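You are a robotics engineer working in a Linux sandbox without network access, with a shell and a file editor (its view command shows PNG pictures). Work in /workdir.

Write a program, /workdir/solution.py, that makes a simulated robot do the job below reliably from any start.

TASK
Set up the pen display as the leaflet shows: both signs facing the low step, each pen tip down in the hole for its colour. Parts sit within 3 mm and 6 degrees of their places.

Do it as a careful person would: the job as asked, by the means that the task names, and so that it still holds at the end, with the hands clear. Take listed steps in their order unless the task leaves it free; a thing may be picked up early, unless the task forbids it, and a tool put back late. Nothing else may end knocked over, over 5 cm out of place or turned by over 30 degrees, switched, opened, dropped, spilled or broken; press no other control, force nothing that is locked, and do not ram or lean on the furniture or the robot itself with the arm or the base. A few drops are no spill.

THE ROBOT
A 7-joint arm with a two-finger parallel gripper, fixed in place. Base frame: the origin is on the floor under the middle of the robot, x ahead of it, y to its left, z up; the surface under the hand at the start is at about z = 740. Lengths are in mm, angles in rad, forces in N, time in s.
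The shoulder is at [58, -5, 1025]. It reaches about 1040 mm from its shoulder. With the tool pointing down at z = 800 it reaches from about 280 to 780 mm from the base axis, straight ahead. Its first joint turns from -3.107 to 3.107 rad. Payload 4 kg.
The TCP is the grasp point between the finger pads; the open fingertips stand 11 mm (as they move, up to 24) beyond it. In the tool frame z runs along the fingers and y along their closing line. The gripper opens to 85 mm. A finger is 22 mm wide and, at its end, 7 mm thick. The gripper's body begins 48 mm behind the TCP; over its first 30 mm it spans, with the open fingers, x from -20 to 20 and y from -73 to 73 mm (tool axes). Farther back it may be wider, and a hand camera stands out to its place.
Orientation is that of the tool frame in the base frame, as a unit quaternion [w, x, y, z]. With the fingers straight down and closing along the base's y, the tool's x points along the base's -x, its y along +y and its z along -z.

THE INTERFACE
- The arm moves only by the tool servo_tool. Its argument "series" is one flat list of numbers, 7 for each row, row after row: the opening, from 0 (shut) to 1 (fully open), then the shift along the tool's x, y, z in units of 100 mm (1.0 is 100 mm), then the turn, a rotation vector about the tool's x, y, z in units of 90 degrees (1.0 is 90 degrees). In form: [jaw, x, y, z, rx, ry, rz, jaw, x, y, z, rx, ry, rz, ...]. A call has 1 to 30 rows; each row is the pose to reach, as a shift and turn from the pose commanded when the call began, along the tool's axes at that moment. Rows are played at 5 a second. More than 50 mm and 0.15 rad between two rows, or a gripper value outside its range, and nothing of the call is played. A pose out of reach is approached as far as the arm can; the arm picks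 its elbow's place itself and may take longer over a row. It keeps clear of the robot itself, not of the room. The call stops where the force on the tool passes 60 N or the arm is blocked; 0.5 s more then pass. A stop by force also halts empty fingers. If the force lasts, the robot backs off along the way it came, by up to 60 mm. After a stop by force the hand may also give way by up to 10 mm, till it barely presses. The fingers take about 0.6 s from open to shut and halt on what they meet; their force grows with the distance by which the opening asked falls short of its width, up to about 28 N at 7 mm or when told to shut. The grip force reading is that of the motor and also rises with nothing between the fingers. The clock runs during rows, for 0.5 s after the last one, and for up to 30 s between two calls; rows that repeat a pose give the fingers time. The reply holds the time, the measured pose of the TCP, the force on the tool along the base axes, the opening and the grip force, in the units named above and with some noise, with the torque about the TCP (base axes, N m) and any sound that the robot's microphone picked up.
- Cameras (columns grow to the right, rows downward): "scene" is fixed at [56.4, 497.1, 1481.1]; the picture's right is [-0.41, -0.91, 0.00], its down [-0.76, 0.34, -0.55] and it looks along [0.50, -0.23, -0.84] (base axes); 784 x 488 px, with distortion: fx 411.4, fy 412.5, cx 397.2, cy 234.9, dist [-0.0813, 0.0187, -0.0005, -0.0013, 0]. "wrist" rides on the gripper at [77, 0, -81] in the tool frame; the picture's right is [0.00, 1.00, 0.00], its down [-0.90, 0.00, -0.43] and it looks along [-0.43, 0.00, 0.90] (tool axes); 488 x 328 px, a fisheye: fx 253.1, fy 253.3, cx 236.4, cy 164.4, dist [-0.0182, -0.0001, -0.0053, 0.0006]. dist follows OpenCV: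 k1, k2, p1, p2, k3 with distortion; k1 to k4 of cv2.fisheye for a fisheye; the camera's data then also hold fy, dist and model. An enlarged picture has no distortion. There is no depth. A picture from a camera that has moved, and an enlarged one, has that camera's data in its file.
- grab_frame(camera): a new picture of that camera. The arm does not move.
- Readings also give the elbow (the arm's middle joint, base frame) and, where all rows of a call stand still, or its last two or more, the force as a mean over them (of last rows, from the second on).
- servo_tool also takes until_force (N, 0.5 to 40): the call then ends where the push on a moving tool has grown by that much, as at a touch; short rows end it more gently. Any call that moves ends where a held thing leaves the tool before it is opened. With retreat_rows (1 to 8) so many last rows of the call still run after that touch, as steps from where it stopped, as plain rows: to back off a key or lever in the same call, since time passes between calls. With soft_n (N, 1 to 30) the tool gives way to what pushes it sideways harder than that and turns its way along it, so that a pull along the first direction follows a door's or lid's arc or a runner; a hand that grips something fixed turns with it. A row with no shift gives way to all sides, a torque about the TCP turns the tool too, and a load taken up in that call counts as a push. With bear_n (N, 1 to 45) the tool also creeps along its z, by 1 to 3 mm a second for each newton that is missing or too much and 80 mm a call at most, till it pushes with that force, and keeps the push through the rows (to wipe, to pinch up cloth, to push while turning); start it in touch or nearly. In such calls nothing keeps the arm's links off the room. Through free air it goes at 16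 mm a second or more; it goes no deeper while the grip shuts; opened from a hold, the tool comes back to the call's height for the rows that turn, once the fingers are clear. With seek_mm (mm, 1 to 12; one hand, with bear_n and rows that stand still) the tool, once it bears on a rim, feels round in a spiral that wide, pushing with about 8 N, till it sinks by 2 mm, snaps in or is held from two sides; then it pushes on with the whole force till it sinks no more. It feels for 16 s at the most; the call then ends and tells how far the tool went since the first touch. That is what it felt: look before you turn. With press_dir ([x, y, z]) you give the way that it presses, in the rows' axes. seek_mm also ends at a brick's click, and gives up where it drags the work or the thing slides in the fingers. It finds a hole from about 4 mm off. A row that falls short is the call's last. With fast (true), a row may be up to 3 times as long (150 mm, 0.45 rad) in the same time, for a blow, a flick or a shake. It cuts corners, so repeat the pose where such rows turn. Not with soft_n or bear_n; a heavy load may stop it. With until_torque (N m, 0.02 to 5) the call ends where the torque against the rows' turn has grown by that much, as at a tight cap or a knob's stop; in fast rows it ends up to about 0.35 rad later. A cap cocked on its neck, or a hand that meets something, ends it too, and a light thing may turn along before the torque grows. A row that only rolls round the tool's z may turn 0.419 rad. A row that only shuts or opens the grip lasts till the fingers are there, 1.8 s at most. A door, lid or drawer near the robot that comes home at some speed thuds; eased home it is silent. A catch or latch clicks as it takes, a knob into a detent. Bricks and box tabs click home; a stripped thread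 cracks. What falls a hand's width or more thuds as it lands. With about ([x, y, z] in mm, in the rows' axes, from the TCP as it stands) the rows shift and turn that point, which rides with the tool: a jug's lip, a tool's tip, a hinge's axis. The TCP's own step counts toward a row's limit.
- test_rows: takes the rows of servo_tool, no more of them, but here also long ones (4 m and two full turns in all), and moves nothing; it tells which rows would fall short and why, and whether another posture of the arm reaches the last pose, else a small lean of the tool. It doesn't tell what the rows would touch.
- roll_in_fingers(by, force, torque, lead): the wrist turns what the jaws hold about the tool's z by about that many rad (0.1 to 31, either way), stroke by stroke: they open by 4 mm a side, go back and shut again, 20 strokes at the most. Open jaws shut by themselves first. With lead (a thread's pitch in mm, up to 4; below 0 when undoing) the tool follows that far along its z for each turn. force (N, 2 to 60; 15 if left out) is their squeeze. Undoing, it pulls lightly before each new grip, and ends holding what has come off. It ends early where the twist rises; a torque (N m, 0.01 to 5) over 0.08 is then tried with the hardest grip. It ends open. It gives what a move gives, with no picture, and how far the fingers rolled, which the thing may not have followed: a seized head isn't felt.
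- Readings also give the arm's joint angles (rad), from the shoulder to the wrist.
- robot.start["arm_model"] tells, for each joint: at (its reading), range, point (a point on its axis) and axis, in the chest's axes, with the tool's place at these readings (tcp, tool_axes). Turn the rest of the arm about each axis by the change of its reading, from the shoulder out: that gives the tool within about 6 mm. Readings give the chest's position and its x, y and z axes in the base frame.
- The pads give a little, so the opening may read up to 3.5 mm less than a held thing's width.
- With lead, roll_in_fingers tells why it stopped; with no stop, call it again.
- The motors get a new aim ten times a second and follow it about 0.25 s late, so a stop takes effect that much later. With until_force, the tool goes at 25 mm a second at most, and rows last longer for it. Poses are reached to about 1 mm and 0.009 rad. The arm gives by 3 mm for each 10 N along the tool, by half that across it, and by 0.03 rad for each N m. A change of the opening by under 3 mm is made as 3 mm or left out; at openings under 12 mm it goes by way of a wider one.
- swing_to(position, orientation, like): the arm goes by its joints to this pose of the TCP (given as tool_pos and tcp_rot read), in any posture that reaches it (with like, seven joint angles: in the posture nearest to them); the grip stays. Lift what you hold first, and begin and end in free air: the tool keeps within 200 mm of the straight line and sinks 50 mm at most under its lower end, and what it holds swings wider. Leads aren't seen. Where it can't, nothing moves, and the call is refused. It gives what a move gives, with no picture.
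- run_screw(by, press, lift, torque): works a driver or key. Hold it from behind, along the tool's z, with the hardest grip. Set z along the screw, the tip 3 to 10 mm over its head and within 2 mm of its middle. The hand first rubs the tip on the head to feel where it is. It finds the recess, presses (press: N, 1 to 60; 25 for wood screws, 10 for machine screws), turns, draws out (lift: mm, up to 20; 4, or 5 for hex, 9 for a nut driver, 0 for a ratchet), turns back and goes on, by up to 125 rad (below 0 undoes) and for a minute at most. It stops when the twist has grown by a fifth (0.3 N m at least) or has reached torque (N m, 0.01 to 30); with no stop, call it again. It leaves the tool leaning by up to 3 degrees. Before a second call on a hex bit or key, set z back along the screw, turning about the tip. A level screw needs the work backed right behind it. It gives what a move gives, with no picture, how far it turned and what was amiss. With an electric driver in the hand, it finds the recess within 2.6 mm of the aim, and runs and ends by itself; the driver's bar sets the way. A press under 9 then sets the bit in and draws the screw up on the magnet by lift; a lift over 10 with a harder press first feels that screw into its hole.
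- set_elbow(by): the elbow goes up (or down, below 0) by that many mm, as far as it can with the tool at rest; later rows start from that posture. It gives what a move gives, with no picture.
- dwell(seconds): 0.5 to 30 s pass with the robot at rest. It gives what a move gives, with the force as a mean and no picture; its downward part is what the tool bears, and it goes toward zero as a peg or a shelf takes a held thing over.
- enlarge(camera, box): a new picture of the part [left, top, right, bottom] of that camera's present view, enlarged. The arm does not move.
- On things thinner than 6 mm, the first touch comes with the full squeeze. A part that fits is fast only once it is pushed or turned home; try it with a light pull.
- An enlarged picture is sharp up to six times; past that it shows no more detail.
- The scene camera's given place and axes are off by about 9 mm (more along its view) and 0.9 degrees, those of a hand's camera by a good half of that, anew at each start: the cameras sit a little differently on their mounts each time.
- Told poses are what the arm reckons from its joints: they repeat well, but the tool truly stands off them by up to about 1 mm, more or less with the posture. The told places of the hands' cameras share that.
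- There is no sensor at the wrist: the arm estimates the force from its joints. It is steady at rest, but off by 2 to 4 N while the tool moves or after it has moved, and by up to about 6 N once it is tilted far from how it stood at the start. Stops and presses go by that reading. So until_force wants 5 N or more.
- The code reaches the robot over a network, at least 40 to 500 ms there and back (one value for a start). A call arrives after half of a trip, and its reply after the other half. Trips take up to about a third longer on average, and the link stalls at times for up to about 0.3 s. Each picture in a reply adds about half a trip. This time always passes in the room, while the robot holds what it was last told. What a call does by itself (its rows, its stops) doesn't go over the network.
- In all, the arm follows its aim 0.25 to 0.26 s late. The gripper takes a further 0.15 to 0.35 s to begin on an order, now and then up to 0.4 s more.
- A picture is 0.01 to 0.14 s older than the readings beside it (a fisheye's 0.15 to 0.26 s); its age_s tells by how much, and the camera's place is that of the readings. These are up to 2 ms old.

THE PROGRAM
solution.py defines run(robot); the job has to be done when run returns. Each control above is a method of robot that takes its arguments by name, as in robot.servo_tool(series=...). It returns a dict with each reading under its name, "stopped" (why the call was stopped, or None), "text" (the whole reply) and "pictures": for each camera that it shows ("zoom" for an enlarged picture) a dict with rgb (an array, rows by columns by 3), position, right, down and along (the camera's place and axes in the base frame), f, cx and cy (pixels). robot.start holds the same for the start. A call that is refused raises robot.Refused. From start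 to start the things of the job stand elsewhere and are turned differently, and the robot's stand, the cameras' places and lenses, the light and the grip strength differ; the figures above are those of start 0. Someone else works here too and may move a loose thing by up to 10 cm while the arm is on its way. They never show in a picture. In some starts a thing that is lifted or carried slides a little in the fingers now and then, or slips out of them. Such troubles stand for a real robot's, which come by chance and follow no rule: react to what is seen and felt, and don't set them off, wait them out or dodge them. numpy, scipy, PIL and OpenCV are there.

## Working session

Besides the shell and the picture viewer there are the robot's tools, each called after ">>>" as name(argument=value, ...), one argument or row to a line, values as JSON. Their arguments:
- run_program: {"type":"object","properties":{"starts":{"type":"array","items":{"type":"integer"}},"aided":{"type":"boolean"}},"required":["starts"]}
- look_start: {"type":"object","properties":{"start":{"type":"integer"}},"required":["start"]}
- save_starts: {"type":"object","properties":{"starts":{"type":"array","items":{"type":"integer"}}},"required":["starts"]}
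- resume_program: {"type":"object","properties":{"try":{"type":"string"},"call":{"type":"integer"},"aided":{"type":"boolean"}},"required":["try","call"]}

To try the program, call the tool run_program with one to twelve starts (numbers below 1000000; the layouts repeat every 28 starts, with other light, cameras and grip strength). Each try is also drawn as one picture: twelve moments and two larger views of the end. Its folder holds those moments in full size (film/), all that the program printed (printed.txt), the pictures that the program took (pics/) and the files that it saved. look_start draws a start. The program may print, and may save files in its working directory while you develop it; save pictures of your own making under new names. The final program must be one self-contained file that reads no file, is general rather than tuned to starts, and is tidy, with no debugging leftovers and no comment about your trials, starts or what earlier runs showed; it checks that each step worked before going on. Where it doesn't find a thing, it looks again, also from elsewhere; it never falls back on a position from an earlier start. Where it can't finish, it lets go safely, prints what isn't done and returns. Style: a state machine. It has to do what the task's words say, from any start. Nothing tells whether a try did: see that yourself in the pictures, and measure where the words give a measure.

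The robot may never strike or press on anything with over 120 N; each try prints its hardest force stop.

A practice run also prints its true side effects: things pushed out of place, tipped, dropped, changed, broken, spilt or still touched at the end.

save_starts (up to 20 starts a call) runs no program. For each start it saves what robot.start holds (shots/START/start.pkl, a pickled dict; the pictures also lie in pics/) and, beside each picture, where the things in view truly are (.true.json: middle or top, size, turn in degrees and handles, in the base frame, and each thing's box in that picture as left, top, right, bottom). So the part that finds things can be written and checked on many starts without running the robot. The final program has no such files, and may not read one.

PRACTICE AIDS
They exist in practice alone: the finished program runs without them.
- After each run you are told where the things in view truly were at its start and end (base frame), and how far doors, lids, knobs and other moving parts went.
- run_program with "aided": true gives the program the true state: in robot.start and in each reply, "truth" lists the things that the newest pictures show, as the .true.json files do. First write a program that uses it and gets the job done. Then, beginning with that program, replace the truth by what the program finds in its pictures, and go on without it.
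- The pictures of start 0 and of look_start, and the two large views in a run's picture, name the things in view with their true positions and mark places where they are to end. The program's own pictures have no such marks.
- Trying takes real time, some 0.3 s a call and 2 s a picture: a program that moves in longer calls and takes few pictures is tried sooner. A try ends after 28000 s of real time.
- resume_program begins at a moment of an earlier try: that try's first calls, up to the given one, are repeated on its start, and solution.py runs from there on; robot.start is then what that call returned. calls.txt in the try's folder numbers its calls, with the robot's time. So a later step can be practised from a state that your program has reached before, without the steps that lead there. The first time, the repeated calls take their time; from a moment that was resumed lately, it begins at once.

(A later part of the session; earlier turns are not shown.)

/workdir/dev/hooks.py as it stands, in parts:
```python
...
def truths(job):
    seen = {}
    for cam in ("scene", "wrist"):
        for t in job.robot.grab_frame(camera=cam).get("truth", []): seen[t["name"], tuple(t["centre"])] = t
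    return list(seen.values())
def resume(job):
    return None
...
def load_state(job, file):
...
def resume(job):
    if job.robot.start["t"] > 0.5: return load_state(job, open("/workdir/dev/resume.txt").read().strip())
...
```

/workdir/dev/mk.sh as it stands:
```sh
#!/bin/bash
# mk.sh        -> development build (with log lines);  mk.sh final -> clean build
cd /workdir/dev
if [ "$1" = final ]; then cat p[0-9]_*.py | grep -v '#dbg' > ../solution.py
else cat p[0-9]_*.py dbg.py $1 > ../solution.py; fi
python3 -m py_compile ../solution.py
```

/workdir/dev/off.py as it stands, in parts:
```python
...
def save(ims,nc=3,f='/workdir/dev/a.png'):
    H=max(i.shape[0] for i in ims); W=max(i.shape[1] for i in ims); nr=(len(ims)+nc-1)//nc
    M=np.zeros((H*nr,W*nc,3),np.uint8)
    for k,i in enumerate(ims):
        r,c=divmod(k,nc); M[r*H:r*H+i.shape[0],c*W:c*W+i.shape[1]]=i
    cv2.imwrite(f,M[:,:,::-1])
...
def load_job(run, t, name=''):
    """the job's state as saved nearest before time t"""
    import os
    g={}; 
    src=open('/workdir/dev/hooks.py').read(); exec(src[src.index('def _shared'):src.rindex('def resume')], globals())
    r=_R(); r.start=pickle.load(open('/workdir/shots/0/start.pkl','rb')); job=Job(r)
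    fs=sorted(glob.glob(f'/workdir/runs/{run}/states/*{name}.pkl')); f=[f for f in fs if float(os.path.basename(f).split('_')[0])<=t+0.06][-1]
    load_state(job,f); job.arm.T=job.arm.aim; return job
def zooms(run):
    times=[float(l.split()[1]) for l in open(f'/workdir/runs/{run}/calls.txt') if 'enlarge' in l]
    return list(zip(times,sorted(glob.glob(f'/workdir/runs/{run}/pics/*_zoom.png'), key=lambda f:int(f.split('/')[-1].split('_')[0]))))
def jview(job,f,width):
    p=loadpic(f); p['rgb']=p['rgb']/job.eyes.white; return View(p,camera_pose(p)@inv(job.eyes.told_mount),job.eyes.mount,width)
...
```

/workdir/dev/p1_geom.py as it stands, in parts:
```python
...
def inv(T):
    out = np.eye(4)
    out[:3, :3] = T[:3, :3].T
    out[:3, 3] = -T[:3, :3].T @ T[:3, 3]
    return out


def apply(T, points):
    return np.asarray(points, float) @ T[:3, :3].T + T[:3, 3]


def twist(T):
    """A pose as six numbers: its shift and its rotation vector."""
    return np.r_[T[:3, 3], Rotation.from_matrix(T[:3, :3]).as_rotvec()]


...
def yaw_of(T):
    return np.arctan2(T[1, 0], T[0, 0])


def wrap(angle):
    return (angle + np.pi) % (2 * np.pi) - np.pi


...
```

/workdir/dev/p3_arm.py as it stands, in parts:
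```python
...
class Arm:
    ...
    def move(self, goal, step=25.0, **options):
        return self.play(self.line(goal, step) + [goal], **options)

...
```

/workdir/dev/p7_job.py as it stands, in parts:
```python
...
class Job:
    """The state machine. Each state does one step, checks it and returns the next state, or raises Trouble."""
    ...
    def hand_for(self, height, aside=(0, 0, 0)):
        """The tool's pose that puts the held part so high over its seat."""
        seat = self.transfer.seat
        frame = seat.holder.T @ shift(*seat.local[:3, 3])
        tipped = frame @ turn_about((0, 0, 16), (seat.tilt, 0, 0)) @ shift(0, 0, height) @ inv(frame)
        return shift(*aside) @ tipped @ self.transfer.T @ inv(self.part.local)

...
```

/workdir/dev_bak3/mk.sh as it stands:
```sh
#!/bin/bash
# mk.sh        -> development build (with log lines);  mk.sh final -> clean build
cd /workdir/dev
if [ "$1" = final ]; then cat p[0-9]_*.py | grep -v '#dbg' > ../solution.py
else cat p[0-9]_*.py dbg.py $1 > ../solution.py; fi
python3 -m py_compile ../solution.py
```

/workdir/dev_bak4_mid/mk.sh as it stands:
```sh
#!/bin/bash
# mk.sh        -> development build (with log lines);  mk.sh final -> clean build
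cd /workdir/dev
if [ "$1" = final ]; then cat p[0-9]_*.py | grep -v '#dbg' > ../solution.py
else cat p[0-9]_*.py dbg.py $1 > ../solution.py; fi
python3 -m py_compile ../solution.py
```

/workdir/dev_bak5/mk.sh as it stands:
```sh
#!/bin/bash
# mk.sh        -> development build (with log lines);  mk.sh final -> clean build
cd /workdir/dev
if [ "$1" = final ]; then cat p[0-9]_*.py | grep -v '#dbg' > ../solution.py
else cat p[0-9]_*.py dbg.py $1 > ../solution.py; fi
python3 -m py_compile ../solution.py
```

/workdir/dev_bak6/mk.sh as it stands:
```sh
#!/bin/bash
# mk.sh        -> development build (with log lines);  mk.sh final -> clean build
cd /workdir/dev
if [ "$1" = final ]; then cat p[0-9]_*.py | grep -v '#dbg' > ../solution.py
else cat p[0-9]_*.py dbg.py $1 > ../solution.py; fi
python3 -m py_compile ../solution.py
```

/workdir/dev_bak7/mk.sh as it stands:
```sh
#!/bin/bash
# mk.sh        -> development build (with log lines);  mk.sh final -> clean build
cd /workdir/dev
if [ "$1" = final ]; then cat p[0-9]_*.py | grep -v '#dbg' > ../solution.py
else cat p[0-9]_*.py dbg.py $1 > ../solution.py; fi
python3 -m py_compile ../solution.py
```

>>> run_program(
  starts=[209,210,211,212,213,214,215,216,217,218,219,220],
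  aided=true,
)

```text
start 209: the program ran to its end; ended at 741 s after 336 calls; force stops 0; side effects: none; picture: runs/039_start209/film.png
truly, at the start (base frame, mm): resin base middle [458.0, 382.0, 752.0], turned 75.0 degrees; stepped side middle [258.0, 694.0, 846.0], turned -44.0 degrees; stepped side middle [311.0, 641.0, 846.0], turned -44.0 degrees; riser block middle [364.0, 595.0, 777.0], turned 46.0 degrees; pen rail middle [197.0, 524.0, 770.0], turned -44.0 degrees; pen rail middle [237.0, 565.0, 770.0], turned -44.0 degrees; header sign middle [758.0, 278.0, 775.0], turned -47.0 degrees; price sign middle [711.0, 234.0, 766.0], turned -47.0 degrees; green click pen middle [649.0, 95.0, 830.0], turned -47.0 degrees; blue click pen middle [651.0, 180.0, 830.0], turned -47.0 degrees; purple click pen middle [568.0, 180.0, 830.0], turned -47.0 degrees; red click pen middle [694.0, 134.0, 830.0], turned -47.0 degrees; gold click pen middle [610.0, 224.0, 830.0], turned -47.0 degrees; pink click pen middle [608.0, 139.0, 830.0], turned -47.0 degrees; pen and sign board middle [682.0, 207.0, 769.0], turned -47.0 degrees
truly, at the end (base frame, mm): resin base middle [458.0, 382.0, 752.0], turned 75.0 degrees; stepped side middle [476.0, 455.0, 852.0], turned 75.0 degrees; stepped side middle [437.0, 310.0, 852.0], turned 75.0 degrees; riser block middle [435.0, 388.0, 777.0], turned 75.0 degrees; pen rail middle [478.0, 376.0, 816.0], turned -105.0 degrees; pen rail middle [434.0, 389.0, 848.0], turned -105.0 degrees; header sign middle [403.0, 397.0, 953.0], turned 74.0 degrees; price sign middle [509.0, 368.0, 784.0], turned 75.0 degrees; green click pen middle [423.0, 352.0, 862.0], turned -106.0 degrees; blue click pen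 middle [436.0, 390.0, 862.0], turned -105.0 degrees; purple click pen middle [443.0, 429.0, 862.0], turned -105.0 degrees; red click pen middle [467.0, 339.0, 830.0], turned -105.0 degrees; gold click pen middle [477.0, 377.0, 830.0], turned -106.0 degrees; pink click pen middle [488.0, 416.0, 830.0], turned -105.0 degrees; pen display leaflet middle [658.0, 668.0, 873.0], turned -36.0 degrees; pen and sign board middle [681.0, 206.0, 769.0], turned -47.0 degrees
The pen display is set up.
VERDICT ok t 741

start 210: the program ran to its end; ended at 712 s after 328 calls; force stops 0; side effects: none; picture: runs/039_start210/film.png
truly, at the start (base frame, mm): resin base middle [454.0, 455.0, 752.0], turned -127.0 degrees; stepped side middle [211.0, 776.0, 846.0], turned -44.0 degrees; stepped side middle [265.0, 724.0, 846.0], turned -44.0 degrees; riser block middle [322.0, 602.0, 775.0], turned -40.0 degrees; pen rail middle [151.0, 606.0, 770.0], turned -44.0 degrees; pen rail middle [190.0, 647.0, 770.0], turned -44.0 degrees; header sign middle [703.0, 301.0, 775.0], turned -45.0 degrees; price sign middle [656.0, 255.0, 766.0], turned -45.0 degrees; green click pen middle [597.0, 115.0, 830.0], turned -45.0 degrees; blue click pen middle [598.0, 200.0, 830.0], turned -45.0 degrees; purple click pen middle [514.0, 198.0, 830.0], turned -45.0 degrees; red click pen middle [641.0, 155.0, 830.0], turned -45.0 degrees; gold click pen middle [556.0, 242.0, 830.0], turned -45.0 degrees; pink click pen middle [555.0, 158.0, 830.0], turned -45.0 degrees; pen and sign board middle [628.0, 227.0, 769.0], turned -45.0 degrees
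truly, at the end (base frame, mm): resin base middle [454.0, 455.0, 752.0], turned -127.0 degrees; stepped side middle [410.0, 395.0, 852.0], turned -127.0 degrees; stepped side middle [500.0, 515.0, 852.0], turned -127.0 degrees; riser block middle [473.0, 440.0, 777.0], turned -127.0 degrees; pen rail middle [437.0, 468.0, 816.0], turned -127.0 degrees; pen rail middle [474.0, 441.0, 848.0], turned -127.0 degrees; header sign middle [500.0, 421.0, 953.0], turned -127.0 degrees; price sign middle [412.0, 488.0, 784.0], turned -127.0 degrees; green click pen middle [497.0, 473.0, 862.0], turned 53.0 degrees; blue click pen middle [474.0, 439.0, 862.0], turned 54.0 degrees; purple click pen middle [450.0, 407.0, 862.0], turned 53.0 degrees; red click pen middle [462.0, 498.0, 830.0], turned 53.0 degrees; gold click pen middle [439.0, 467.0, 830.0], turned 53.0 degrees; pink click pen middle [414.0, 435.0, 830.0], turned 53.0 degrees; pen display leaflet middle [675.0, 629.0, 873.0], turned -51.0 degrees; pen and sign board middle [628.0, 227.0, 769.0], turned -45.0 degrees
The pen display is set up.
VERDICT ok t 711

start 211: the program ran to its end; ended at 736 s after 347 calls; force stops 0; side effects: none; picture: runs/039_start211/film.png
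truly, at the start (base frame, mm): resin base middle [436.0, 457.0, 752.0], turned 36.0 degrees; stepped side middle [196.0, 758.0, 846.0], turned -49.0 degrees; stepped side middle [245.0, 701.0, 846.0], turned -49.0 degrees; riser block middle [294.0, 651.0, 777.0], turned 41.0 degrees; pen rail middle [121.0, 594.0, 770.0], turned -49.0 degrees; pen rail middle [164.0, 631.0, 770.0], turned -49.0 degrees; header sign middle [672.0, 346.0, 775.0], turned -45.0 degrees; price sign middle [626.0, 301.0, 766.0], turned -45.0 degrees; green click pen middle [568.0, 160.0, 830.0], turned -45.0 degrees; blue click pen middle [568.0, 245.0, 830.0], turned -45.0 degrees; purple click pen middle [484.0, 242.0, 830.0], turned -45.0 degrees; red click pen middle [612.0, 200.0, 830.0], turned -45.0 degrees; gold click pen middle [526.0, 287.0, 830.0], turned -45.0 degrees; pink click pen middle [526.0, 202.0, 830.0], turned -45.0 degrees; pen and sign board middle [598.0, 272.0, 769.0], turned -45.0 degrees
truly, at the end (base frame, mm): resin base middle [436.0, 457.0, 752.0], turned 36.0 degrees; stepped side middle [497.0, 501.0, 852.0], turned 35.0 degrees; stepped side middle [374.0, 414.0, 852.0], turned 36.0 degrees; riser block middle [422.0, 476.0, 777.0], turned 36.0 degrees; pen rail middle [448.0, 439.0, 816.0], turned -145.0 degrees; pen rail middle [422.0, 477.0, 848.0], turned -145.0 degrees; header sign middle [403.0, 503.0, 953.0], turned 35.0 degrees; price sign middle [467.0, 413.0, 784.0], turned 35.0 degrees; green click pen middle [387.0, 454.0, 862.0], turned -145.0 degrees; blue click pen middle [422.0, 479.0, 862.0], turned -145.0 degrees; purple click pen middle [454.0, 502.0, 862.0], turned -145.0 degrees; red click pen middle [415.0, 417.0, 830.0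], turned -145.0 degrees; gold click pen middle [448.0, 441.0, 830.0], turned -144.0 degrees; pink click pen middle [479.0, 462.0, 830.0], turned -145.0 degrees; pen display leaflet middle [655.0, 647.0, 873.0], turned -55.0 degrees; pen and sign board middle [597.0, 272.0, 769.0], turned -45.0 degrees
The pen display is set up.
VERDICT ok t 736

start 212: the program ran to its end; ended at 1875 s after 680 calls; force stops 0; side effects: none; picture: runs/039_start212/film.png
truly, at the start (base frame, mm): resin base middle [442.0, 33.0, 752.0], turned -177.0 degrees; stepped side middle [528.0, 398.0, 846.0], turned -91.0 degrees; stepped side middle [527.0, 323.0, 846.0], turned -91.0 degrees; riser block middle [533.0, 215.0, 777.0], turned -82.0 degrees; pen rail middle [363.0, 326.0, 770.0], turned -91.0 degrees; pen rail middle [420.0, 325.0, 770.0], turned -91.0 degrees; header sign middle [596.0, -288.0, 775.0], turned -98.0 degrees; price sign middle [532.0, -279.0, 766.0], turned -98.0 degrees; green click pen middle [385.0, -319.0, 830.0], turned -98.0 degrees; blue click pen middle [453.0, -267.0, 830.0], turned -98.0 degrees; purple click pen middle [400.0, -202.0, 830.0], turned -98.0 degrees; red click pen middle [443.0, -329.0, 830.0], turned -98.0 degrees; gold click pen middle [460.0, -208.0, 830.0], turned -98.0 degrees; pink click pen middle [393.0, -259.0, 830.0], turned -98.0 degrees; stand parts board middle [471.0, 324.0, 753.0], turned -91.0 degrees
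truly, at the end (base frame, mm): resin base middle [442.0, 33.0, 752.0], turned -177.0 degrees; stepped side middle [390.0, 21.0, 865.0], turned 171.0 degrees; stepped side middle [538.0, -3.0, 865.0], turned 171.0 degrees; riser block middle [444.0, 9.0, 777.0], turned -177.0 degrees; pen rail middle [462.0, 32.0, 830.0], turned 171.0 degrees; pen rail middle [459.0, -14.0, 862.0], turned 171.0 degrees; header sign middle [596.0, -288.0, 775.0], turned -98.0 degrees; price sign middle [359.0, -118.0, 742.0], turned 177.0 degrees; green click pen middle [385.0, -319.0, 830.0], turned -98.0 degrees; blue click pen middle [453.0, -267.0, 830.0], turned -98.0 degrees; purple click pen middle [400.0, -202.0, 830.0], turned -98.0 degrees; red click pen middle [443.0, -329.0, 830.0], turned -98.0 degrees; gold click pen middle [460.0, -208.0, 830.0], turned -98.0 degrees; pink click pen middle [393.0, -259.0, 830.0], turned -98.0 degrees; pen display leaflet middle [784.0, -20.0, 873.0], turned -88.0 degrees
follow_holder price sign: the base is nowhere to be seen
follow_holder price sign: the base is nowhere to be seen
follow_holder price sign: the base is nowhere to be seen
follow_holder price sign: the base is nowhere to be seen
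follow_holder price sign: the base is nowhere to be seen
follow_holder price sign: the base is nowhere to be seen
follow_holder price sign: the base is nowhere to be seen
follow_holder price sign: the fingers are empty
survey price sign: the base is nowhere to be seen
survey price sign: the base is nowhere to be seen
survey price sign: the base is nowhere to be seen
survey price sign: the base is nowhere to be seen
survey price sign: the base is nowhere to be seen
survey price sign: the base is nowhere to be seen
survey price sign: the base is nowhere to be seen
survey price sign: the base is nowhere to be seen
survey price sign: the base is nowhere to be seen
survey price sign: the base is nowhere to be seen
survey price sign: the base is nowhere to be seen
survey price sign: the base is nowhere to be seen
survey price sign: the base is nowhere to be seen
survey price sign: the base is nowhere to be seen
survey price sign: the base is nowhere to be seen
survey price sign: the base is nowhere to be seen
survey price sign: the base is nowhere to be seen
survey price sign: the base is nowhere to be seen
survey price sign: the base is nowhere to be seen
survey price sign: the base is nowhere to be seen
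survey price sign: the base is nowhere to be seen
survey price sign: the base is nowhere to be seen
Not done: price sign, header sign, green pen, blue pen, purple pen, red pen, gold pen, pink pen
VERDICT ['left side 46.2mm 8deg', 'right side 27.5mm 8deg', 'low rail 34.2mm 0deg', 'high rail 31.2mm 0deg', 'price sign 224.0mm 90deg', 'header sign BACKWARDS', 'header sign 352.5mm 0deg', 'green pen 345.9mm 1deg', 'blue pen 278.1mm 1deg', 'purple pen 211.4mm 1deg', 'red pen 387.9mm 1deg', 'gold pen 263.7mm 1deg', 'pink pen 312.0mm 1deg'] t 1874

start 213: the program ran to its end; ended at 730 s after 336 calls; force stops 0; side effects: none; picture: runs/039_start213/film.png
truly, at the start (base frame, mm): resin base middle [406.0, 406.0, 752.0], turned 142.0 degrees; stepped side middle [157.0, 691.0, 846.0], turned -70.0 degrees; stepped side middle [182.0, 620.0, 846.0], turned -70.0 degrees; riser block middle [194.0, 546.0, 777.0], turned -163.0 degrees; pen rail middle [27.0, 565.0, 770.0], turned -70.0 degrees; pen rail middle [81.0, 584.0, 770.0], turned -70.0 degrees; header sign middle [636.0, 240.0, 775.0], turned -45.0 degrees; price sign middle [590.0, 194.0, 766.0], turned -45.0 degrees; green click pen middle [533.0, 54.0, 830.0], turned -45.0 degrees; blue click pen middle [533.0, 138.0, 830.0], turned -45.0 degrees; purple click pen middle [449.0, 136.0, 830.0], turned -45.0 degrees; red click pen middle [576.0, 94.0, 830.0], turned -45.0 degrees; gold click pen middle [490.0, 181.0, 830.0], turned -45.0 degrees; pink click pen middle [490.0, 96.0, 830.0], turned -45.0 degrees; pen and sign board middle [562.0, 166.0, 769.0], turned -45.0 degrees; purple t-shirt middle [877.0, -98.0, 768.0], its own corners (two of the hem, then the upper outer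 ends) [[909.0, -156.0, 742.0], [951.0, -74.0, 742.0], [948.0, -33.0, 741.0], [850.0, -188.0, 741.0]], the middle of its top edge [822.0, -13.0, 742.0], 20% lying open
truly, at the end (base frame, mm): resin base middle [406.0, 406.0, 752.0], turned 142.0 degrees; stepped side middle [346.0, 452.0, 852.0], turned 142.0 degrees; stepped side middle [464.0, 359.0, 852.0], turned 142.0 degrees; riser block middle [391.0, 387.0, 777.0], turned 142.0 degrees; pen rail middle [419.0, 423.0, 816.0], turned 142.0 degrees; pen rail middle [390.0, 387.0, 848.0], turned 142.0 degrees; header sign middle [370.0, 361.0, 953.0], turned 142.0 degrees; price sign middle [439.0, 448.0, 784.0], turned 142.0 degrees; green click pen middle [422.0, 364.0, 862.0], turned -38.0 degrees; blue click pen middle [388.0, 387.0, 862.0], turned -38.0 degrees; purple click pen middle [358.0, 411.0, 862.0], turned -38.0 degrees; red click pen middle [448.0, 398.0, 830.0], turned -38.0 degrees; gold click pen middle [419.0, 425.0, 830.0], turned -38.0 degrees; pink click pen middle [387.0, 447.0, 830.0], turned -38.0 degrees; pen display leaflet middle [548.0, 632.0, 873.0], turned -39.0 degrees
The pen display is set up.
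VERDICT ok t 730

start 214: the program ran to its end; ended at 676 s after 337 calls; force stops 0; side effects: none; picture: runs/039_start214/film.png
truly, at the start (base frame, mm): resin base middle [295.0, 482.0, 752.0], turned -147.0 degrees; stepped side middle [82.0, 725.0, 846.0], turned -45.0 degrees; stepped side middle [135.0, 672.0, 846.0], turned -45.0 degrees; riser block middle [187.0, 626.0, 777.0], turned 45.0 degrees; pen rail middle [19.0, 556.0, 770.0], turned -45.0 degrees; pen rail middle [59.0, 597.0, 770.0], turned -45.0 degrees; header sign middle [593.0, 329.0, 775.0], turned -53.0 degrees; price sign middle [541.0, 290.0, 766.0], turned -53.0 degrees; green click pen middle [464.0, 159.0, 830.0], turned -53.0 degrees; blue click pen middle [476.0, 243.0, 830.0], turned -53.0 degrees; purple click pen middle [393.0, 252.0, 830.0], turned -53.0 degrees; red click pen middle [513.0, 193.0, 830.0], turned -53.0 degrees; gold click pen middle [440.0, 291.0, 830.0], turned -53.0 degrees; pink click pen middle [428.0, 207.0, 830.0], turned -53.0 degrees; stand parts board middle [95.0, 633.0, 753.0], turned -45.0 degrees
truly, at the end (base frame, mm): resin base middle [295.0, 482.0, 752.0], turned -147.0 degrees; stepped side middle [232.0, 440.0, 852.0], turned -147.0 degrees; stepped side middle [359.0, 521.0, 852.0], turned -147.0 degrees; riser block middle [308.0, 462.0, 777.0], turned 33.0 degrees; pen rail middle [284.0, 500.0, 816.0], turned -147.0 degrees; pen rail middle [308.0, 461.0, 848.0], turned -147.0 degrees; header sign middle [326.0, 434.0, 953.0], turned -147.0 degrees; price sign middle [266.0, 527.0, 784.0], turned -147.0 degrees; green click pen middle [342.0, 482.0, 862.0], turned 33.0 degrees; blue click pen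 middle [310.0, 461.0, 862.0], turned 33.0 degrees; purple click pen middle [273.0, 440.0, 862.0], turned 32.0 degrees; red click pen middle [317.0, 523.0, 830.0], turned 32.0 degrees; gold click pen middle [283.0, 498.0, 830.0], turned 32.0 degrees; pink click pen middle [250.0, 477.0, 830.0], turned 33.0 degrees; pen display leaflet middle [522.0, 683.0, 873.0], turned -44.0 degrees; stand parts board middle [95.0, 633.0, 753.0], turned -45.0 degrees
The pen display is set up.
VERDICT ok t 676

start 215: the program ran to its end; ended at 758 s after 345 calls; force stops 0; side effects: none; picture: runs/039_start215/film.png
truly, at the start (base frame, mm): resin base middle [370.0, 368.0, 752.0], turned -53.0 degrees; stepped side middle [147.0, 635.0, 846.0], turned -43.0 degrees; stepped side middle [202.0, 583.0, 846.0], turned -43.0 degrees; riser block middle [255.0, 538.0, 777.0], turned 47.0 degrees; pen rail middle [89.0, 464.0, 770.0], turned -43.0 degrees; pen rail middle [128.0, 505.0, 770.0], turned -43.0 degrees; header sign middle [660.0, 238.0, 775.0], turned -51.0 degrees; price sign middle [609.0, 197.0, 766.0], turned -51.0 degrees; green click pen middle [537.0, 64.0, 830.0], turned -51.0 degrees; blue click pen middle [546.0, 148.0, 830.0], turned -51.0 degrees; purple click pen middle [462.0, 155.0, 830.0], turned -51.0 degrees; red click pen middle [584.0, 99.0, 830.0], turned -51.0 degrees; gold click pen middle [508.0, 195.0, 830.0], turned -51.0 degrees; pink click pen middle [499.0, 110.0, 830.0], turned -51.0 degrees; stand parts board middle [163.0, 542.0, 753.0], turned -43.0 degrees
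truly, at the end (base frame, mm): resin base middle [370.0, 368.0, 752.0], turned -53.0 degrees; stepped side middle [416.0, 309.0, 852.0], turned -53.0 degrees; stepped side middle [326.0, 429.0, 852.0], turned -53.0 degrees; riser block middle [389.0, 383.0, 777.0], turned 127.0 degrees; pen rail middle [353.0, 356.0, 816.0], turned -53.0 degrees; pen rail middle [389.0, 383.0, 848.0], turned -53.0 degrees; header sign middle [416.0, 402.0, 953.0], turned -53.0 degrees; price sign middle [327.0, 336.0, 784.0], turned -53.0 degrees; green click pen middle [365.0, 417.0, 862.0], turned 127.0 degrees; blue click pen middle [390.0, 383.0, 862.0], turned 127.0 degrees; purple click pen middle [413.0, 353.0, 862.0], turned 127.0 degrees; red click pen middle [328.0, 387.0, 830.0], turned 126.0 degrees; gold click pen middle [354.0, 357.0, 830.0], turned 127.0 degrees; pink click pen middle [378.0, 325.0, 830.0], turned 127.0 degrees; pen display leaflet middle [628.0, 535.0, 873.0], turned -48.0 degrees; stand parts board middle [163.0, 542.0, 753.0], turned -43.0 degrees
The pen display is set up.
VERDICT ok t 758

start 216: the program ran to its end; ended at 787 s after 414 calls; force stops 0; side effects: none; picture: runs/039_start216/film.png
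truly, at the start (base frame, mm): resin base middle [425.0, 399.0, 752.0], turned -139.0 degrees; stepped side middle [210.0, 689.0, 846.0], turned -27.0 degrees; stepped side middle [277.0, 655.0, 846.0], turned -27.0 degrees; riser block middle [341.0, 627.0, 777.0], turned 63.0 degrees; pen rail middle [203.0, 509.0, 770.0], turned -27.0 degrees; pen rail middle [229.0, 560.0, 770.0], turned -27.0 degrees; header sign middle [679.0, 324.0, 775.0], turned -41.0 degrees; price sign middle [636.0, 275.0, 766.0], turned -41.0 degrees; green click pen middle [588.0, 130.0, 830.0], turned -41.0 degrees; blue click pen middle [582.0, 215.0, 830.0], turned -41.0 degrees; purple click pen middle [499.0, 207.0, 830.0], turned -41.0 degrees; red click pen middle [629.0, 173.0, 830.0], turned -41.0 degrees; gold click pen middle [537.0, 255.0, 830.0], turned -41.0 degrees; pink click pen middle [543.0, 170.0, 830.0], turned -41.0 degrees; stand parts board middle [252.0, 605.0, 753.0], turned -27.0 degrees
truly, at the end (base frame, mm): resin base middle [425.0, 399.0, 752.0], turned -139.0 degrees; stepped side middle [369.0, 348.0, 852.0], turned -139.0 degrees; stepped side middle [482.0, 447.0, 852.0], turned -139.0 degrees; riser block middle [441.0, 380.0, 777.0], turned 41.0 degrees; pen rail middle [411.0, 414.0, 816.0], turned -139.0 degrees; pen rail middle [441.0, 380.0, 848.0], turned -139.0 degrees; header sign middle [462.0, 355.0, 953.0], turned -139.0 degrees; price sign middle [390.0, 439.0, 784.0], turned -139.0 degrees; green click pen middle [471.0, 405.0, 862.0], turned 41.0 degrees; blue click pen middle [441.0, 378.0, 862.0], turned 42.0 degrees; purple click pen middle [411.0, 352.0, 862.0], turned 42.0 degrees; red click pen middle [441.0, 439.0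, 830.0], turned 41.0 degrees; gold click pen middle [410.0, 413.0, 830.0], turned 41.0 degrees; pink click pen middle [380.0, 386.0, 830.0], turned 41.0 degrees; pen and sign board middle [610.0, 244.0, 769.0], turned -41.0 degrees; stand parts board middle [252.0, 605.0, 753.0], turned -27.0 degrees
carry riser: the fingers are empty
The pen display is set up.
VERDICT ok t 787

start 217: the program ran to its end; ended at 184 s after 154 calls; force stops 0; side effects: none; picture: runs/039_start217/film.png
truly, at the start (base frame, mm): resin base middle [483.0, 320.0, 752.0], turned 33.0 degrees; stepped side middle [218.0, 581.0, 846.0], turned -48.0 degrees; stepped side middle [269.0, 526.0, 846.0], turned -48.0 degrees; riser block middle [367.0, 466.0, 777.0], turned 171.0 degrees; pen rail middle [147.0, 415.0, 770.0], turned -48.0 degrees; pen rail middle [190.0, 454.0, 770.0], turned -48.0 degrees; header sign middle [708.0, 169.0, 775.0], turned -50.0 degrees; price sign middle [658.0, 127.0, 766.0], turned -50.0 degrees; green click pen middle [589.0, -8.0, 830.0], turned -50.0 degrees; blue click pen middle [596.0, 76.0, 830.0], turned -50.0 degrees; purple click pen middle [512.0, 81.0, 830.0], turned -50.0 degrees; red click pen middle [636.0, 28.0, 830.0], turned -50.0 degrees; gold click pen middle [557.0, 122.0, 830.0], turned -50.0 degrees; pink click pen middle [550.0, 38.0, 830.0], turned -50.0 degrees; pen and sign board middle [628.0, 101.0, 769.0], turned -50.0 degrees
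truly, at the end (base frame, mm): resin base middle [483.0, 320.0, 752.0], turned 33.0 degrees; stepped side middle [218.0, 581.0, 846.0], turned -48.0 degrees; stepped side middle [269.0, 526.0, 846.0], turned -48.0 degrees; riser block middle [367.0, 466.0, 777.0], turned 171.0 degrees; pen rail middle [147.0, 415.0, 770.0], turned -48.0 degrees; pen rail middle [190.0, 454.0, 770.0], turned -48.0 degrees; header sign middle [708.0, 169.0, 775.0], turned -50.0 degrees; price sign middle [658.0, 127.0, 766.0], turned -50.0 degrees; green click pen middle [589.0, -8.0, 830.0], turned -50.0 degrees; blue click pen middle [596.0, 76.0, 830.0], turned -50.0 degrees; purple click pen middle [512.0, 81.0, 830.0], turned -50.0 degrees; red click pen middle [636.0, 28.0, 830.0], turned -50.0 degrees; gold click pen middle [557.0, 122.0, 830.0], turned -50.0 degrees; pink click pen middle [550.0, 38.0, 830.0], turned -50.0 degrees; pen display leaflet middle [719.0, 444.0, 873.0], turned -46.0 degrees
calibrate : the hand did not get there
find_base : the hand did not get there
find_base : the hand did not get there
find_base : the hand did not get there
find_base : the hand did not get there
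find_base : the hand did not get there
find_base : the hand did not get there
find_base : the hand did not get there
find_base : the hand did not get there
find_base : the hand did not get there
find_base : the hand did not get there
find_base : the hand did not get there
find_base : the hand did not get there
find_base : the hand did not get there
find_base : the hand did not get there
find_base : the hand did not get there
find_base : the hand did not get there
find_base : the hand did not get there
find_base : the hand did not get there
find_base : the hand did not get there
find_base : the hand did not get there
find_base : the hand did not get there
find_base : the hand did not get there
find_base : the hand did not get there
find_base : the hand did not get there
find_base : the hand did not get there
find_base : the hand did not get there
find_base : the hand did not get there
find_base : the hand did not get there
find_base : the hand did not get there
Not done: left side, right side, riser, low rail, high rail, price sign, header sign, green pen, blue pen, purple pen, red pen, gold pen, pink pen
VERDICT ['left side 288.5mm 0deg', 'right side 321.6mm 0deg', 'riser 162.6mm 0deg', 'low rail 344.1mm 0deg', 'high rail 312.1mm 0deg', 'price sign BACKWARDS', 'price sign 208.2mm 0deg', 'header sign BACKWARDS', 'header sign 369.8mm 0deg', 'green pen 361.7mm 1deg', 'blue pen 294.4mm 1deg', 'purple pen 282.9mm 1deg', 'red pen 306.4mm 1deg', 'gold pen 190.0mm 1deg', 'pink pen 286.1mm 1deg'] t 183

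start 218: the program ran to its end; ended at 760 s after 333 calls; force stops 0; side effects: none; picture: runs/039_start218/film.png
truly, at the start (base frame, mm): resin base middle [476.0, 323.0, 752.0], turned -31.0 degrees; stepped side middle [191.0, 563.0, 846.0], turned -41.0 degrees; stepped side middle [248.0, 513.0, 846.0], turned -41.0 degrees; riser block middle [303.0, 470.0, 777.0], turned 49.0 degrees; pen rail middle [140.0, 390.0, 770.0], turned -41.0 degrees; pen rail middle [177.0, 433.0, 770.0], turned -41.0 degrees; header sign middle [704.0, 157.0, 775.0], turned -47.0 degrees; price sign middle [657.0, 113.0, 766.0], turned -47.0 degrees; green click pen middle [595.0, -26.0, 830.0], turned -47.0 degrees; blue click pen middle [597.0, 59.0, 830.0], turned -47.0 degrees; purple click pen middle [514.0, 59.0, 830.0], turned -47.0 degrees; red click pen middle [639.0, 13.0, 830.0], turned -47.0 degrees; gold click pen middle [556.0, 103.0, 830.0], turned -47.0 degrees; pink click pen middle [553.0, 18.0, 830.0], turned -47.0 degrees; stand parts board middle [211.0, 471.0, 753.0], turned -41.0 degrees
truly, at the end (base frame, mm): resin base middle [476.0, 323.0, 752.0], turned -31.0 degrees; stepped side middle [540.0, 285.0, 852.0], turned -31.0 degrees; stepped side middle [412.0, 363.0, 852.0], turned -31.0 degrees; riser block middle [488.0, 344.0, 777.0], turned -31.0 degrees; pen rail middle [463.0, 304.0, 816.0], turned 149.0 degrees; pen rail middle [488.0, 343.0, 848.0], turned 149.0 degrees; header sign middle [505.0, 372.0, 953.0], turned -31.0 degrees; price sign middle [448.0, 277.0, 784.0], turned -31.0 degrees; green click pen middle [453.0, 363.0, 862.0], turned -121.0 degrees; blue click pen middle [487.0, 345.0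, 862.0], turned 149.0 degrees; purple click pen middle [522.0, 324.0, 862.0], turned 149.0 degrees; red click pen middle [429.0, 327.0, 830.0], turned 149.0 degrees; gold click pen middle [463.0, 306.0, 830.0], turned 149.0 degrees; pink click pen middle [498.0, 285.0, 830.0], turned 149.0 degrees; pen display leaflet middle [612.0, 543.0, 873.0], turned -38.0 degrees
The pen display is set up.
VERDICT ok t 759

start 219: the program ran to its end; ended at 737 s after 337 calls; force stops 0; side effects: none; picture: runs/039_start219/film.png
truly, at the start (base frame, mm): resin base middle [432.0, 329.0, 752.0], turned -132.0 degrees; stepped side middle [238.0, 635.0, 846.0], turned -47.0 degrees; stepped side middle [289.0, 580.0, 846.0], turned -47.0 degrees; riser block middle [382.0, 514.0, 777.0], turned 143.0 degrees; pen rail middle [168.0, 469.0, 770.0], turned -47.0 degrees; pen rail middle [210.0, 507.0, 770.0], turned -47.0 degrees; header sign middle [740.0, 261.0, 775.0], turned -49.0 degrees; price sign middle [691.0, 218.0, 766.0], turned -49.0 degrees; green click pen middle [624.0, 81.0, 830.0], turned -49.0 degrees; blue click pen middle [630.0, 166.0, 830.0], turned -49.0 degrees; purple click pen middle [546.0, 169.0, 830.0], turned -49.0 degrees; red click pen middle [671.0, 118.0, 830.0], turned -49.0 degrees; gold click pen middle [590.0, 211.0, 830.0], turned -49.0 degrees; pink click pen middle [585.0, 126.0, 830.0], turned -49.0 degrees; stand parts board middle [248.0, 542.0, 753.0], turned -47.0 degrees
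truly, at the end (base frame, mm): resin base middle [432.0, 329.0, 752.0], turned -132.0 degrees; stepped side middle [382.0, 274.0, 852.0], turned -132.0 degrees; stepped side middle [483.0, 384.0, 852.0], turned -132.0 degrees; riser block middle [450.0, 313.0, 777.0], turned 47.0 degrees; pen rail middle [416.0, 344.0, 816.0], turned -133.0 degrees; pen rail middle [449.0, 313.0, 848.0], turned -132.0 degrees; header sign middle [474.0, 291.0, 953.0], turned -133.0 degrees; price sign middle [392.0, 366.0, 784.0], turned -132.0 degrees; green click pen middle [476.0, 341.0, 862.0], turned 48.0 degrees; blue click pen middle [448.0, 313.0, 862.0], turned 47.0 degrees; purple click pen middle [423.0, 283.0, 862.0], turned 48.0 degrees; red click pen middle [443.0, 373.0, 830.0], turned 48.0 degrees; gold click pen middle [416.0, 346.0, 830.0], turned 47.0 degrees; pink click pen middle [390.0, 315.0, 830.0], turned 48.0 degrees; pen and sign board middle [661.0, 191.0, 769.0], turned -49.0 degrees
The pen display is set up.
VERDICT ok t 736

start 220: the program ran to its end; ended at 829 s after 361 calls; force stops 0; side effects: none; picture: runs/039_start220/film.png
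truly, at the start (base frame, mm): resin base middle [432.0, 359.0, 752.0], turned -120.0 degrees; stepped side middle [183.0, 623.0, 846.0], turned -44.0 degrees; stepped side middle [237.0, 571.0, 846.0], turned -44.0 degrees; riser block middle [290.0, 525.0, 777.0], turned 46.0 degrees; pen rail middle [123.0, 453.0, 770.0], turned -44.0 degrees; pen rail middle [163.0, 494.0, 770.0], turned -44.0 degrees; header sign middle [697.0, 224.0, 775.0], turned -50.0 degrees; price sign middle [647.0, 182.0, 766.0], turned -50.0 degrees; green click pen middle [578.0, 46.0, 830.0], turned -50.0 degrees; blue click pen middle [585.0, 131.0, 830.0], turned -50.0 degrees; purple click pen middle [501.0, 136.0, 830.0], turned -50.0 degrees; red click pen middle [625.0, 83.0, 830.0], turned -50.0 degrees; gold click pen middle [546.0, 177.0, 830.0], turned -50.0 degrees; pink click pen middle [539.0, 92.0, 830.0], turned -50.0 degrees; pen and sign board middle [617.0, 156.0, 769.0], turned -50.0 degrees
truly, at the end (base frame, mm): resin base middle [432.0, 359.0, 752.0], turned -120.0 degrees; stepped side middle [396.0, 294.0, 852.0], turned -120.0 degrees; stepped side middle [471.0, 424.0, 852.0], turned -120.0 degrees; riser block middle [453.0, 347.0, 777.0], turned 60.0 degrees; pen rail middle [414.0, 370.0, 816.0], turned -120.0 degrees; pen rail middle [454.0, 347.0, 848.0], turned -120.0 degrees; header sign middle [482.0, 331.0, 953.0], turned -120.0 degrees; price sign middle [386.0, 387.0, 784.0], turned -120.0 degrees; green click pen middle [474.0, 380.0, 862.0], turned 60.0 degrees; blue click pen middle [454.0, 346.0, 862.0], turned 60.0 degrees; purple click pen middle [432.0, 312.0, 862.0], turned 60.0 degrees; red click pen middle [432.0, 404.0, 830.0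], turned 60.0 degrees; gold click pen middle [415.0, 369.0, 830.0], turned 60.0 degrees; pink click pen middle [395.0, 336.0, 830.0], turned 60.0 degrees; pen display leaflet middle [677.0, 515.0, 873.0], turned -40.0 degrees; pen and sign board middle [617.0, 156.0, 769.0], turned -50.0 degrees
The pen display is set up.
VERDICT ok t 828
```

```bash
cd /workdir/dev; head -24 /workdir/runs/039_start217/log.txt | sed 's/  */ /g' | cut -c1-420; echo; sed -n '/approach high rail/,$p' /workdir/runs/039_start212/log.txt | sed 's/  */ /g' | cut -c1-170 | head -60; ls /workdir/runs/039_start212/film
```

```text
[0] find_base J [ 2.1 -0.8 1.4 1.6 0.8 1.7 2.5]
 spot base [478.494 313.322 752.956 -0.005 0.009 0.576] 0.9 375
[5] calibrate J [ 2.1 -0.7 1.4 1.5 0.7 1.7 2.5]
 travel miss 45.80206245473564 0.04954088898871845 None [ 3.061 -0.806 1.58 1.253 0.836 1.775 1.477]
 travel miss 45.33975238939759 0.049742194875985475 None [ 3.063 -0.808 1.581 1.25 0.838 1.777 1.478]
TROUBLE the hand did not get there 9.7 85.2 None
[10] recover J [ 3.1 -0.8 1.6 1.2 0.8 1.8 1.5]
[12] find_base J [ 3.1 -0.8 1.6 1.2 0.8 1.8 1.5]
 travel miss 35.85148792254784 0.796476342831735 None [ 3.063 -0.794 1.574 1.232 0.829 1.787 1.408]
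 travel miss 35.98749877757087 0.7366224913599655 None [ 3.056 -0.775 1.604 1.232 0.803 1.761 1.368]
TROUBLE the hand did not get there 15.6 85.2 None
[16] recover J [ 3.1 -0.8 1.6 1.2 0.8 1.8 1.4]
[18] find_base J [ 3.1 -0.7 1.7 1.2 0.7 1.7 1.4]
 travel miss 41.82919386043959 0.6892551163996254 None [ 3.065 -0.724 1.682 1.206 0.742 1.742 1.377]
 travel miss 39.509732425299305 0.632769380573439 None [ 3.061 -0.707 1.717 1.213 0.71 1.714 1.337]
TROUBLE the hand did not get there 21.5 85.2 None
[22] recover J [ 3.1 -0.7 1.7 1.2 0.7 1.7 1.3]
[24] find_base J [ 3.1 -0.7 1.7 1.2 0.7 1.7 1.3]
 travel miss 45.097942310897935 0.5665355157884303 None [ 3.061 -0.75 1.616 1.192 0.787 1.77 1.23 ]
 travel miss 43.90282374115112 0.5426195421199415 None [ 3.063 -0.77 1.587 1.194 0.813 1.782 1.187]
TROUBLE the hand did not get there 27.4 85.2 None
[27] recover J [ 3.1 -0.8 1.6 1.2 0.8 1.8 1.2]
[30] find_base J [ 3.1 -0.8 1.6 1.2 0.8 1.8 1.2]
 travel miss 50.62698109725129 0.5146399680623307 None [ 3.058 -0.759 1.583 1.178 0.803 1.787 1.171]

[271] approach high rail J [ 0.1 0.4 -0.1 2. 0. 0.8 -0.1]
 plan base [ 0. 24. 80. 0. 0. 0.] grasp [ 6. -0. 15.8 0. 3.142 0. ] 3.0
 way 28.9 level 887
 part [-0.286 -1.18 0.556 0. -0.001 -0.002] 1.0 241
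[277] take high rail J [ 0.5 0.7 -0.4 1.7 0.4 0.8 0.5]
 grip 36.1 [-0.3 2.1 1.3] [-0.324 0.333 0.107 -0.001 -0.004 0.006]
 lifted [ 1.8 1.1 -0.7]
[284] carry high rail J [ 0.5 0.8 -0.4 1.7 0.4 0.8 0.5]
 way 18.0 level 1017
 part [-0.245 -0.223 -0.446 -0. 0.006 0.002] 0.82 107
 holder base [-0.645 0.757 -0.106 0.001 0. 0. ] 0.91 210
[300] insert high rail J [-0. 0.4 -0.1 2. 0. 0.8 -0. ]
 holder base [-0.031 -0.513 0.083 -0. 0. 0. ] 0.94 253
 down [-0.096 -0.099 -0.535 -0.004 0.006 -0.001] [-0.699 0.037 4. ]
 part [ 0.677 -0.358 -0.136 -0.001 -0.01 0.002] 0.83 98
 seen [ 0.58 -0.458 -0.673 -0.005 -0.004 0.001]
[305] release high rail J [-0. 0.4 -0.1 2. 0. 0.7 -0. ]
[309] check high rail J [-0. 0.3 -0.1 1.9 0. 0.9 0. ]
 part [ 0.641 -0.15 -0.559 -0. 0. -0. ] 0.98 222
 settle [ 0.641 -0.15 -0.559 -0. 0. -0. ] 0.33
[309] choose high rail J [-0. 0.3 -0.1 1.9 0. 0.9 0. ]
[309] approach price sign J [-0. 0.3 -0.1 1.9 0. 0.9 0. ]
 plan base [ 0. -54. 4. 0. 0. 0.] grasp [-4. 0. 36. 0. 3.142 0. ] 6.1
 way 24.4 level 942
 part [-0.369 -0.629 0.093 -0.004 -0. -0.001] 0.98 175
[315] take price sign J [-0.7 0.7 -0.3 1.3 0.2 1.2 1.8]
 grip 4.2 [ 0.5 -0.2 3.4] [-0.349 -0.136 -0.378 0.003 0.001 -0.006]
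 lifted [-0.4 0.2 0. ]
[323] carry price sign J [-0.7 0.8 -0.3 1.4 0.3 0.9 1.8]
 way 18.0 level 1033
 part [-0.106 0.085 -0. 0.001 -0. -0.003] 0.93 96
 holder base [ 0.551 -0.336 -0.045 -0. 0. 0. ] 0.87 585
[337] insert price sign J [ 0.2 0.5 -0.2 2. 0.2 0.7 -0.5]
 holder base [ 0.048 0.024 0.199 -0. 0.001 -0.001] 0.89 482
 felt 12.160268673087558 [1.1 0.8 1.9] stopped in row 10: the force o
 down [ 0.027 0.516 12.207 0.073 -0.009 0.007] [-1.14 -0.742 1.9 ]
 part [ 0.264 0.003 -0. -0. -0. -0.003] 0.66 68
 seen [ 0.291 0.52 12.21 0.073 -0.009 0.005]
[341] insert price sign J [ 0.2 0.6 -0.2 2. 0.3 0.7 -0.4]
 holder base [ 0.277 -0.169 -0.525 0. -0. -0. ] 0.52 277
[343] follow_holder price sign J [ 0.2 0.5 -0.2 2. 0.2 0.7 -0.4]
 way 30.0 level 1079
 spot base [442.392 46.219 764.131 -0. 0.001 0.052] 0.35 341
 spot base [441.537 33.649 764.267 0. 0. -3.089] 0.35 321
 spot base [441.293 56.55 764.254 0. 0.001 -3.09 ] 0.31 316
 spot base [443.047 33.047 763.959 0.001 0. -3.087] 0.47 299
 spot base [366.85 34.283 763.839 0. 0. -1.579] 0.35 316
TROUBLE the base is nowhere to be seen 386.1 4.2 None
[386] recover price sign J [-0.1 0.5 -0.4 1.1 0.2 1.6 1.1]
[386] carry price sign J [-0.1 0.5 -0.4 1.1 0.2 1.6 1.1]
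 way 30.0 level 1079
 part [ 0.411 0.037 0. 0. 0. -0. ] 0.59 61
 holder base [ 0.039 -0.123 -0.273 -0. -0. -0. ] 0.38 258
[395] follow_holder price sign J [ 0.2 0.4 -0.2 1.9 0.2 0.9 -0.4]
 way 30.0 level 1079
 spot base [442.804 33.414 764.041 0.001 -0. -3.09 ] 0.33 345
 spot base [441.521 33.48 764.201 0.001 0. -3.089] 0.35 328
 spot base [442.38 47.791 764.292 0. -0. -3.088] 0.33 323
 spot base [442.88 33.215 763.86 0.001 0. -3.087] 0.47 290
 spot base [441.082 57.873 764.02 0. 0.001 -3.095] 0.34 394
00_0s.png
01_75s.png
02_134s.png
03_193s.png
04_305s.png
05_438s.png
06_688s.png
07_951s.png
08_1180s.png
09_1385s.png
10_1714s.png
11_1875s.png
```

```bash
cd /workdir/dev && awk '$2>330 && $2<350' /workdir/runs/039_start212/calls.txt; cat > t6.py <<'E'
from off import *
run='039_start212'
job=load_job(run,337.5,'insert'); W=job.world; p=job.part
ims=[]
for tt,f in [(tt,f) for tt,f in zooms(run) if 330<tt<345]:
    v=jview(job,f,4); print(tt,f,v.rgb.shape, twist(inv(W.base.T)@v.carrier))
    ims.append(np.clip(v.rgb,0,255).astype(np.uint8))
save(ims,3)
E
python3 t6.py; grep -h -A3 "insert price" /workdir/runs/03[1-9]*/log.txt | grep -E "felt" | cut -c1-60
```

```text
149 332.1 s servo_tool
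150 332.2 s enlarge
151 332.5 s enlarge
152 336.8 s servo_tool
153 336.9 s enlarge
154 338.3 s servo_tool
155 340.9 s servo_tool
156 341.0 s enlarge
157 342.7 s servo_tool
158 342.8 s enlarge
159 347.9 s servo_tool
160 349.3 s servo_tool
332.2 /workdir/runs/039_start212/pics/179_zoom.png (488, 488, 3) [ -6.379 -57.142 139.95    0.002  -3.131  -0.114]
332.5 /workdir/runs/039_start212/pics/180_zoom.png (488, 488, 3) [ -6.488 -57.127 140.143   0.002  -3.131  -0.114]
336.9 /workdir/runs/039_start212/pics/182_zoom.png (488, 488, 3) [ -3.76  -57.101  70.06    0.001  -3.132  -0.114]
341.0 /workdir/runs/039_start212/pics/186_zoom.png (488, 488, 3) [ -4.32  -55.899  52.377  -0.015   3.133   0.118]
342.8 /workdir/runs/039_start212/pics/188_zoom.png (488, 488, 3) [ -4.65  -56.272  70.221   0.014  -3.133  -0.118]
  felt 6.728102281376323 [-0.3 -1.1  0.5] stopped in row 12:
  felt 7.67628078702046 [ 2.  -1.5 -0.9] stopped in row 7: t
  felt 7.763860270905639 [0.9 1.4 2.6] stopped in row 7: the
  felt 7.758566380846105 [0.9 2.3 1.8] stopped in row 7: the
  felt 8.016837526470908 [-0.8  1.4  1.3] stopped in row 7: 
  felt 7.312068860163777 [0.4 1.  2.4] stopped in row 7: the
  felt 7.2866194492982 [-0.1  0.7  2.6] stopped in row 7: th
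  felt 7.128084889274987 [0.5 1.4 2.6] stopped in row 8: the
  felt 7.349494717324092 [1.3 1.8 2.7] stopped in row 8: the
  felt 7.434150019507001 [1.1 1.6 2.4] stopped in row 7: the
  felt 4.157895344340204 [ 2.6 -2.7  0.2] stopped in row 8: 
  felt 8.713707578088247 [-1.5  1.2 -1. ] stopped in row 6: 
  felt 8.3793641675353 [-1.3  1.1  0. ] stopped in row 6: th
  felt 8.752230148614899 [-1.   0.6 -0.3] stopped in row 6: 
  felt 12.160268673087558 [1.1 0.8 1.9] stopped in row 10: t
  felt 8.046288083179547 [-0.2 -1.2  1.4] stopped in row 12:
```

View /workdir/dev/a.png

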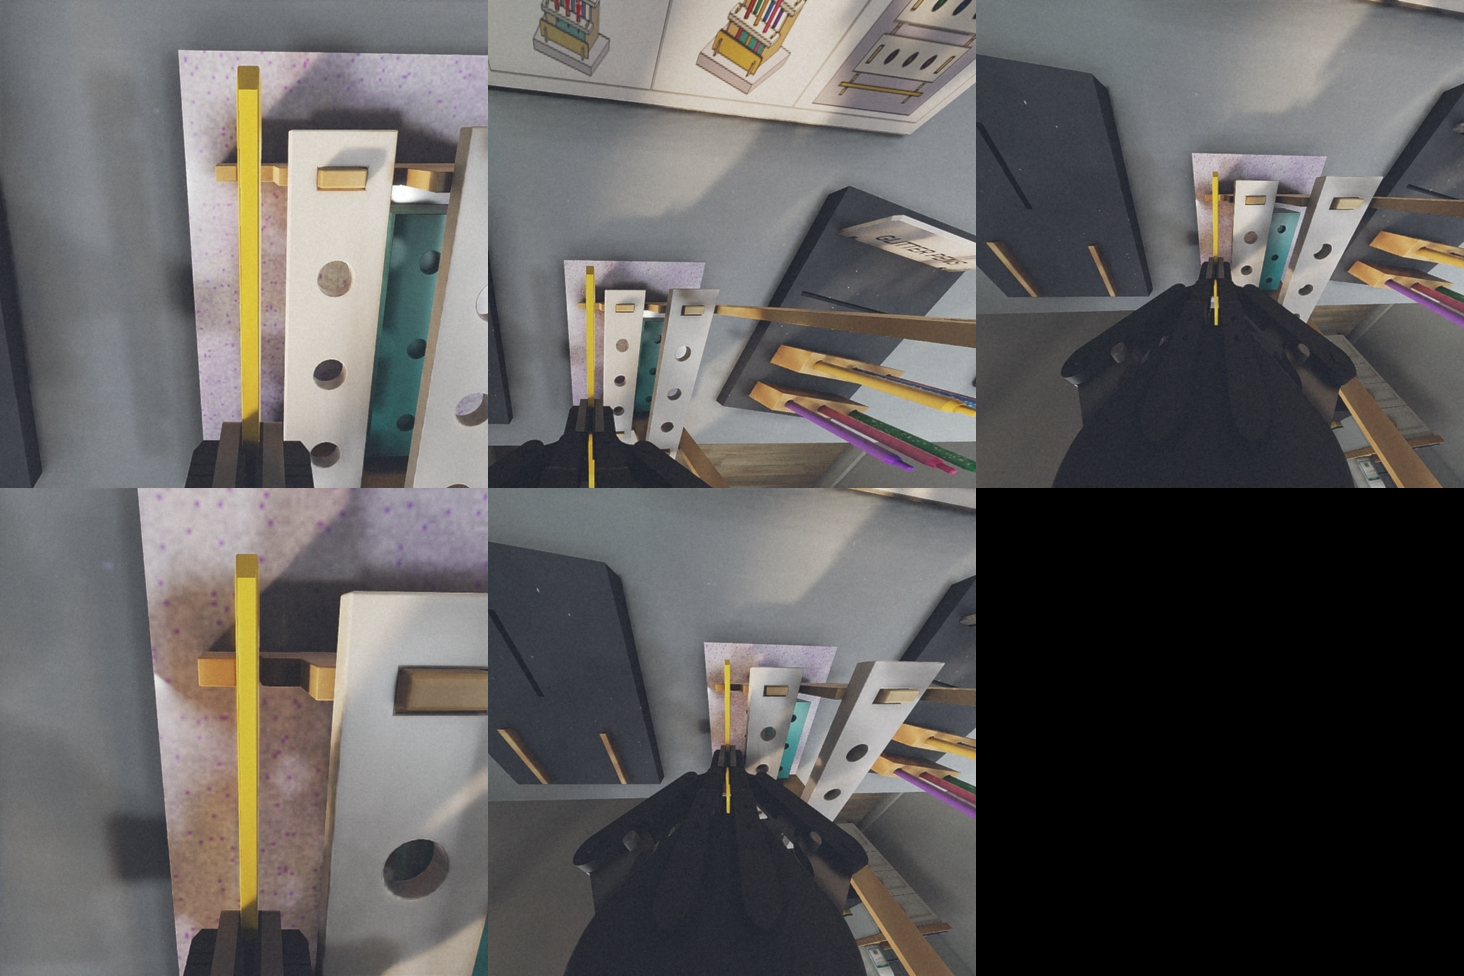

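```bash
cd /workdir/dev && ls /workdir/runs/039_start212/states | grep -E "^003[0-4]" ; cat > x_run.py <<'E'

def run(robot):
    robot.start["pictures"] = robot.grab_frame(camera="wrist")["pictures"]
    job = Job(robot); load_state(job, open("/workdir/dev/resume.txt").read().strip())
    arm, W, part = job.arm, job.world, job.part; B = inv(W.base.T)
    def show(tag):
        out = []
        for t in truths(job):
            if t["name"] in ("price sign", "pen rail", "stepped side", "resin base"):
                out.append(f'{t["name"][:5]} {apply(B, t["centre"]).round(1)} y{wrap(np.radians(t["yaw"]) - yaw_of(W.base.T)):.3f} t{t["tilt"]}')
        print(tag, "think", apply(B @ part.T, part.shape.middle).round(1), "F", B[:3, :3] @ arm.force, "|", "; ".join(sorted(out)))
    show("start")
    for h in (25, 20, 16, 13, 11, 9, 7, 5):
        ok = arm.move(job.hand_for(h), step=2, until_force=8); show(f"h{h} {ok}")
        if not ok: break
    for h in (15, 20, 30):
        arm.move(job.hand_for(h), step=6); show(f"up{h}")
E
ls /workdir/runs/039_start212/states/*0336*insert.pkl > resume.txt; cat resume.txt; ./mk.sh x_run.py
```

```text
00300.3_insert.pkl
00309.3_choose.pkl
00315.4_take.pkl
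00336.8_insert.pkl
00340.9_insert.pkl
/workdir/runs/039_start212/states/00336.8_insert.pkl
```

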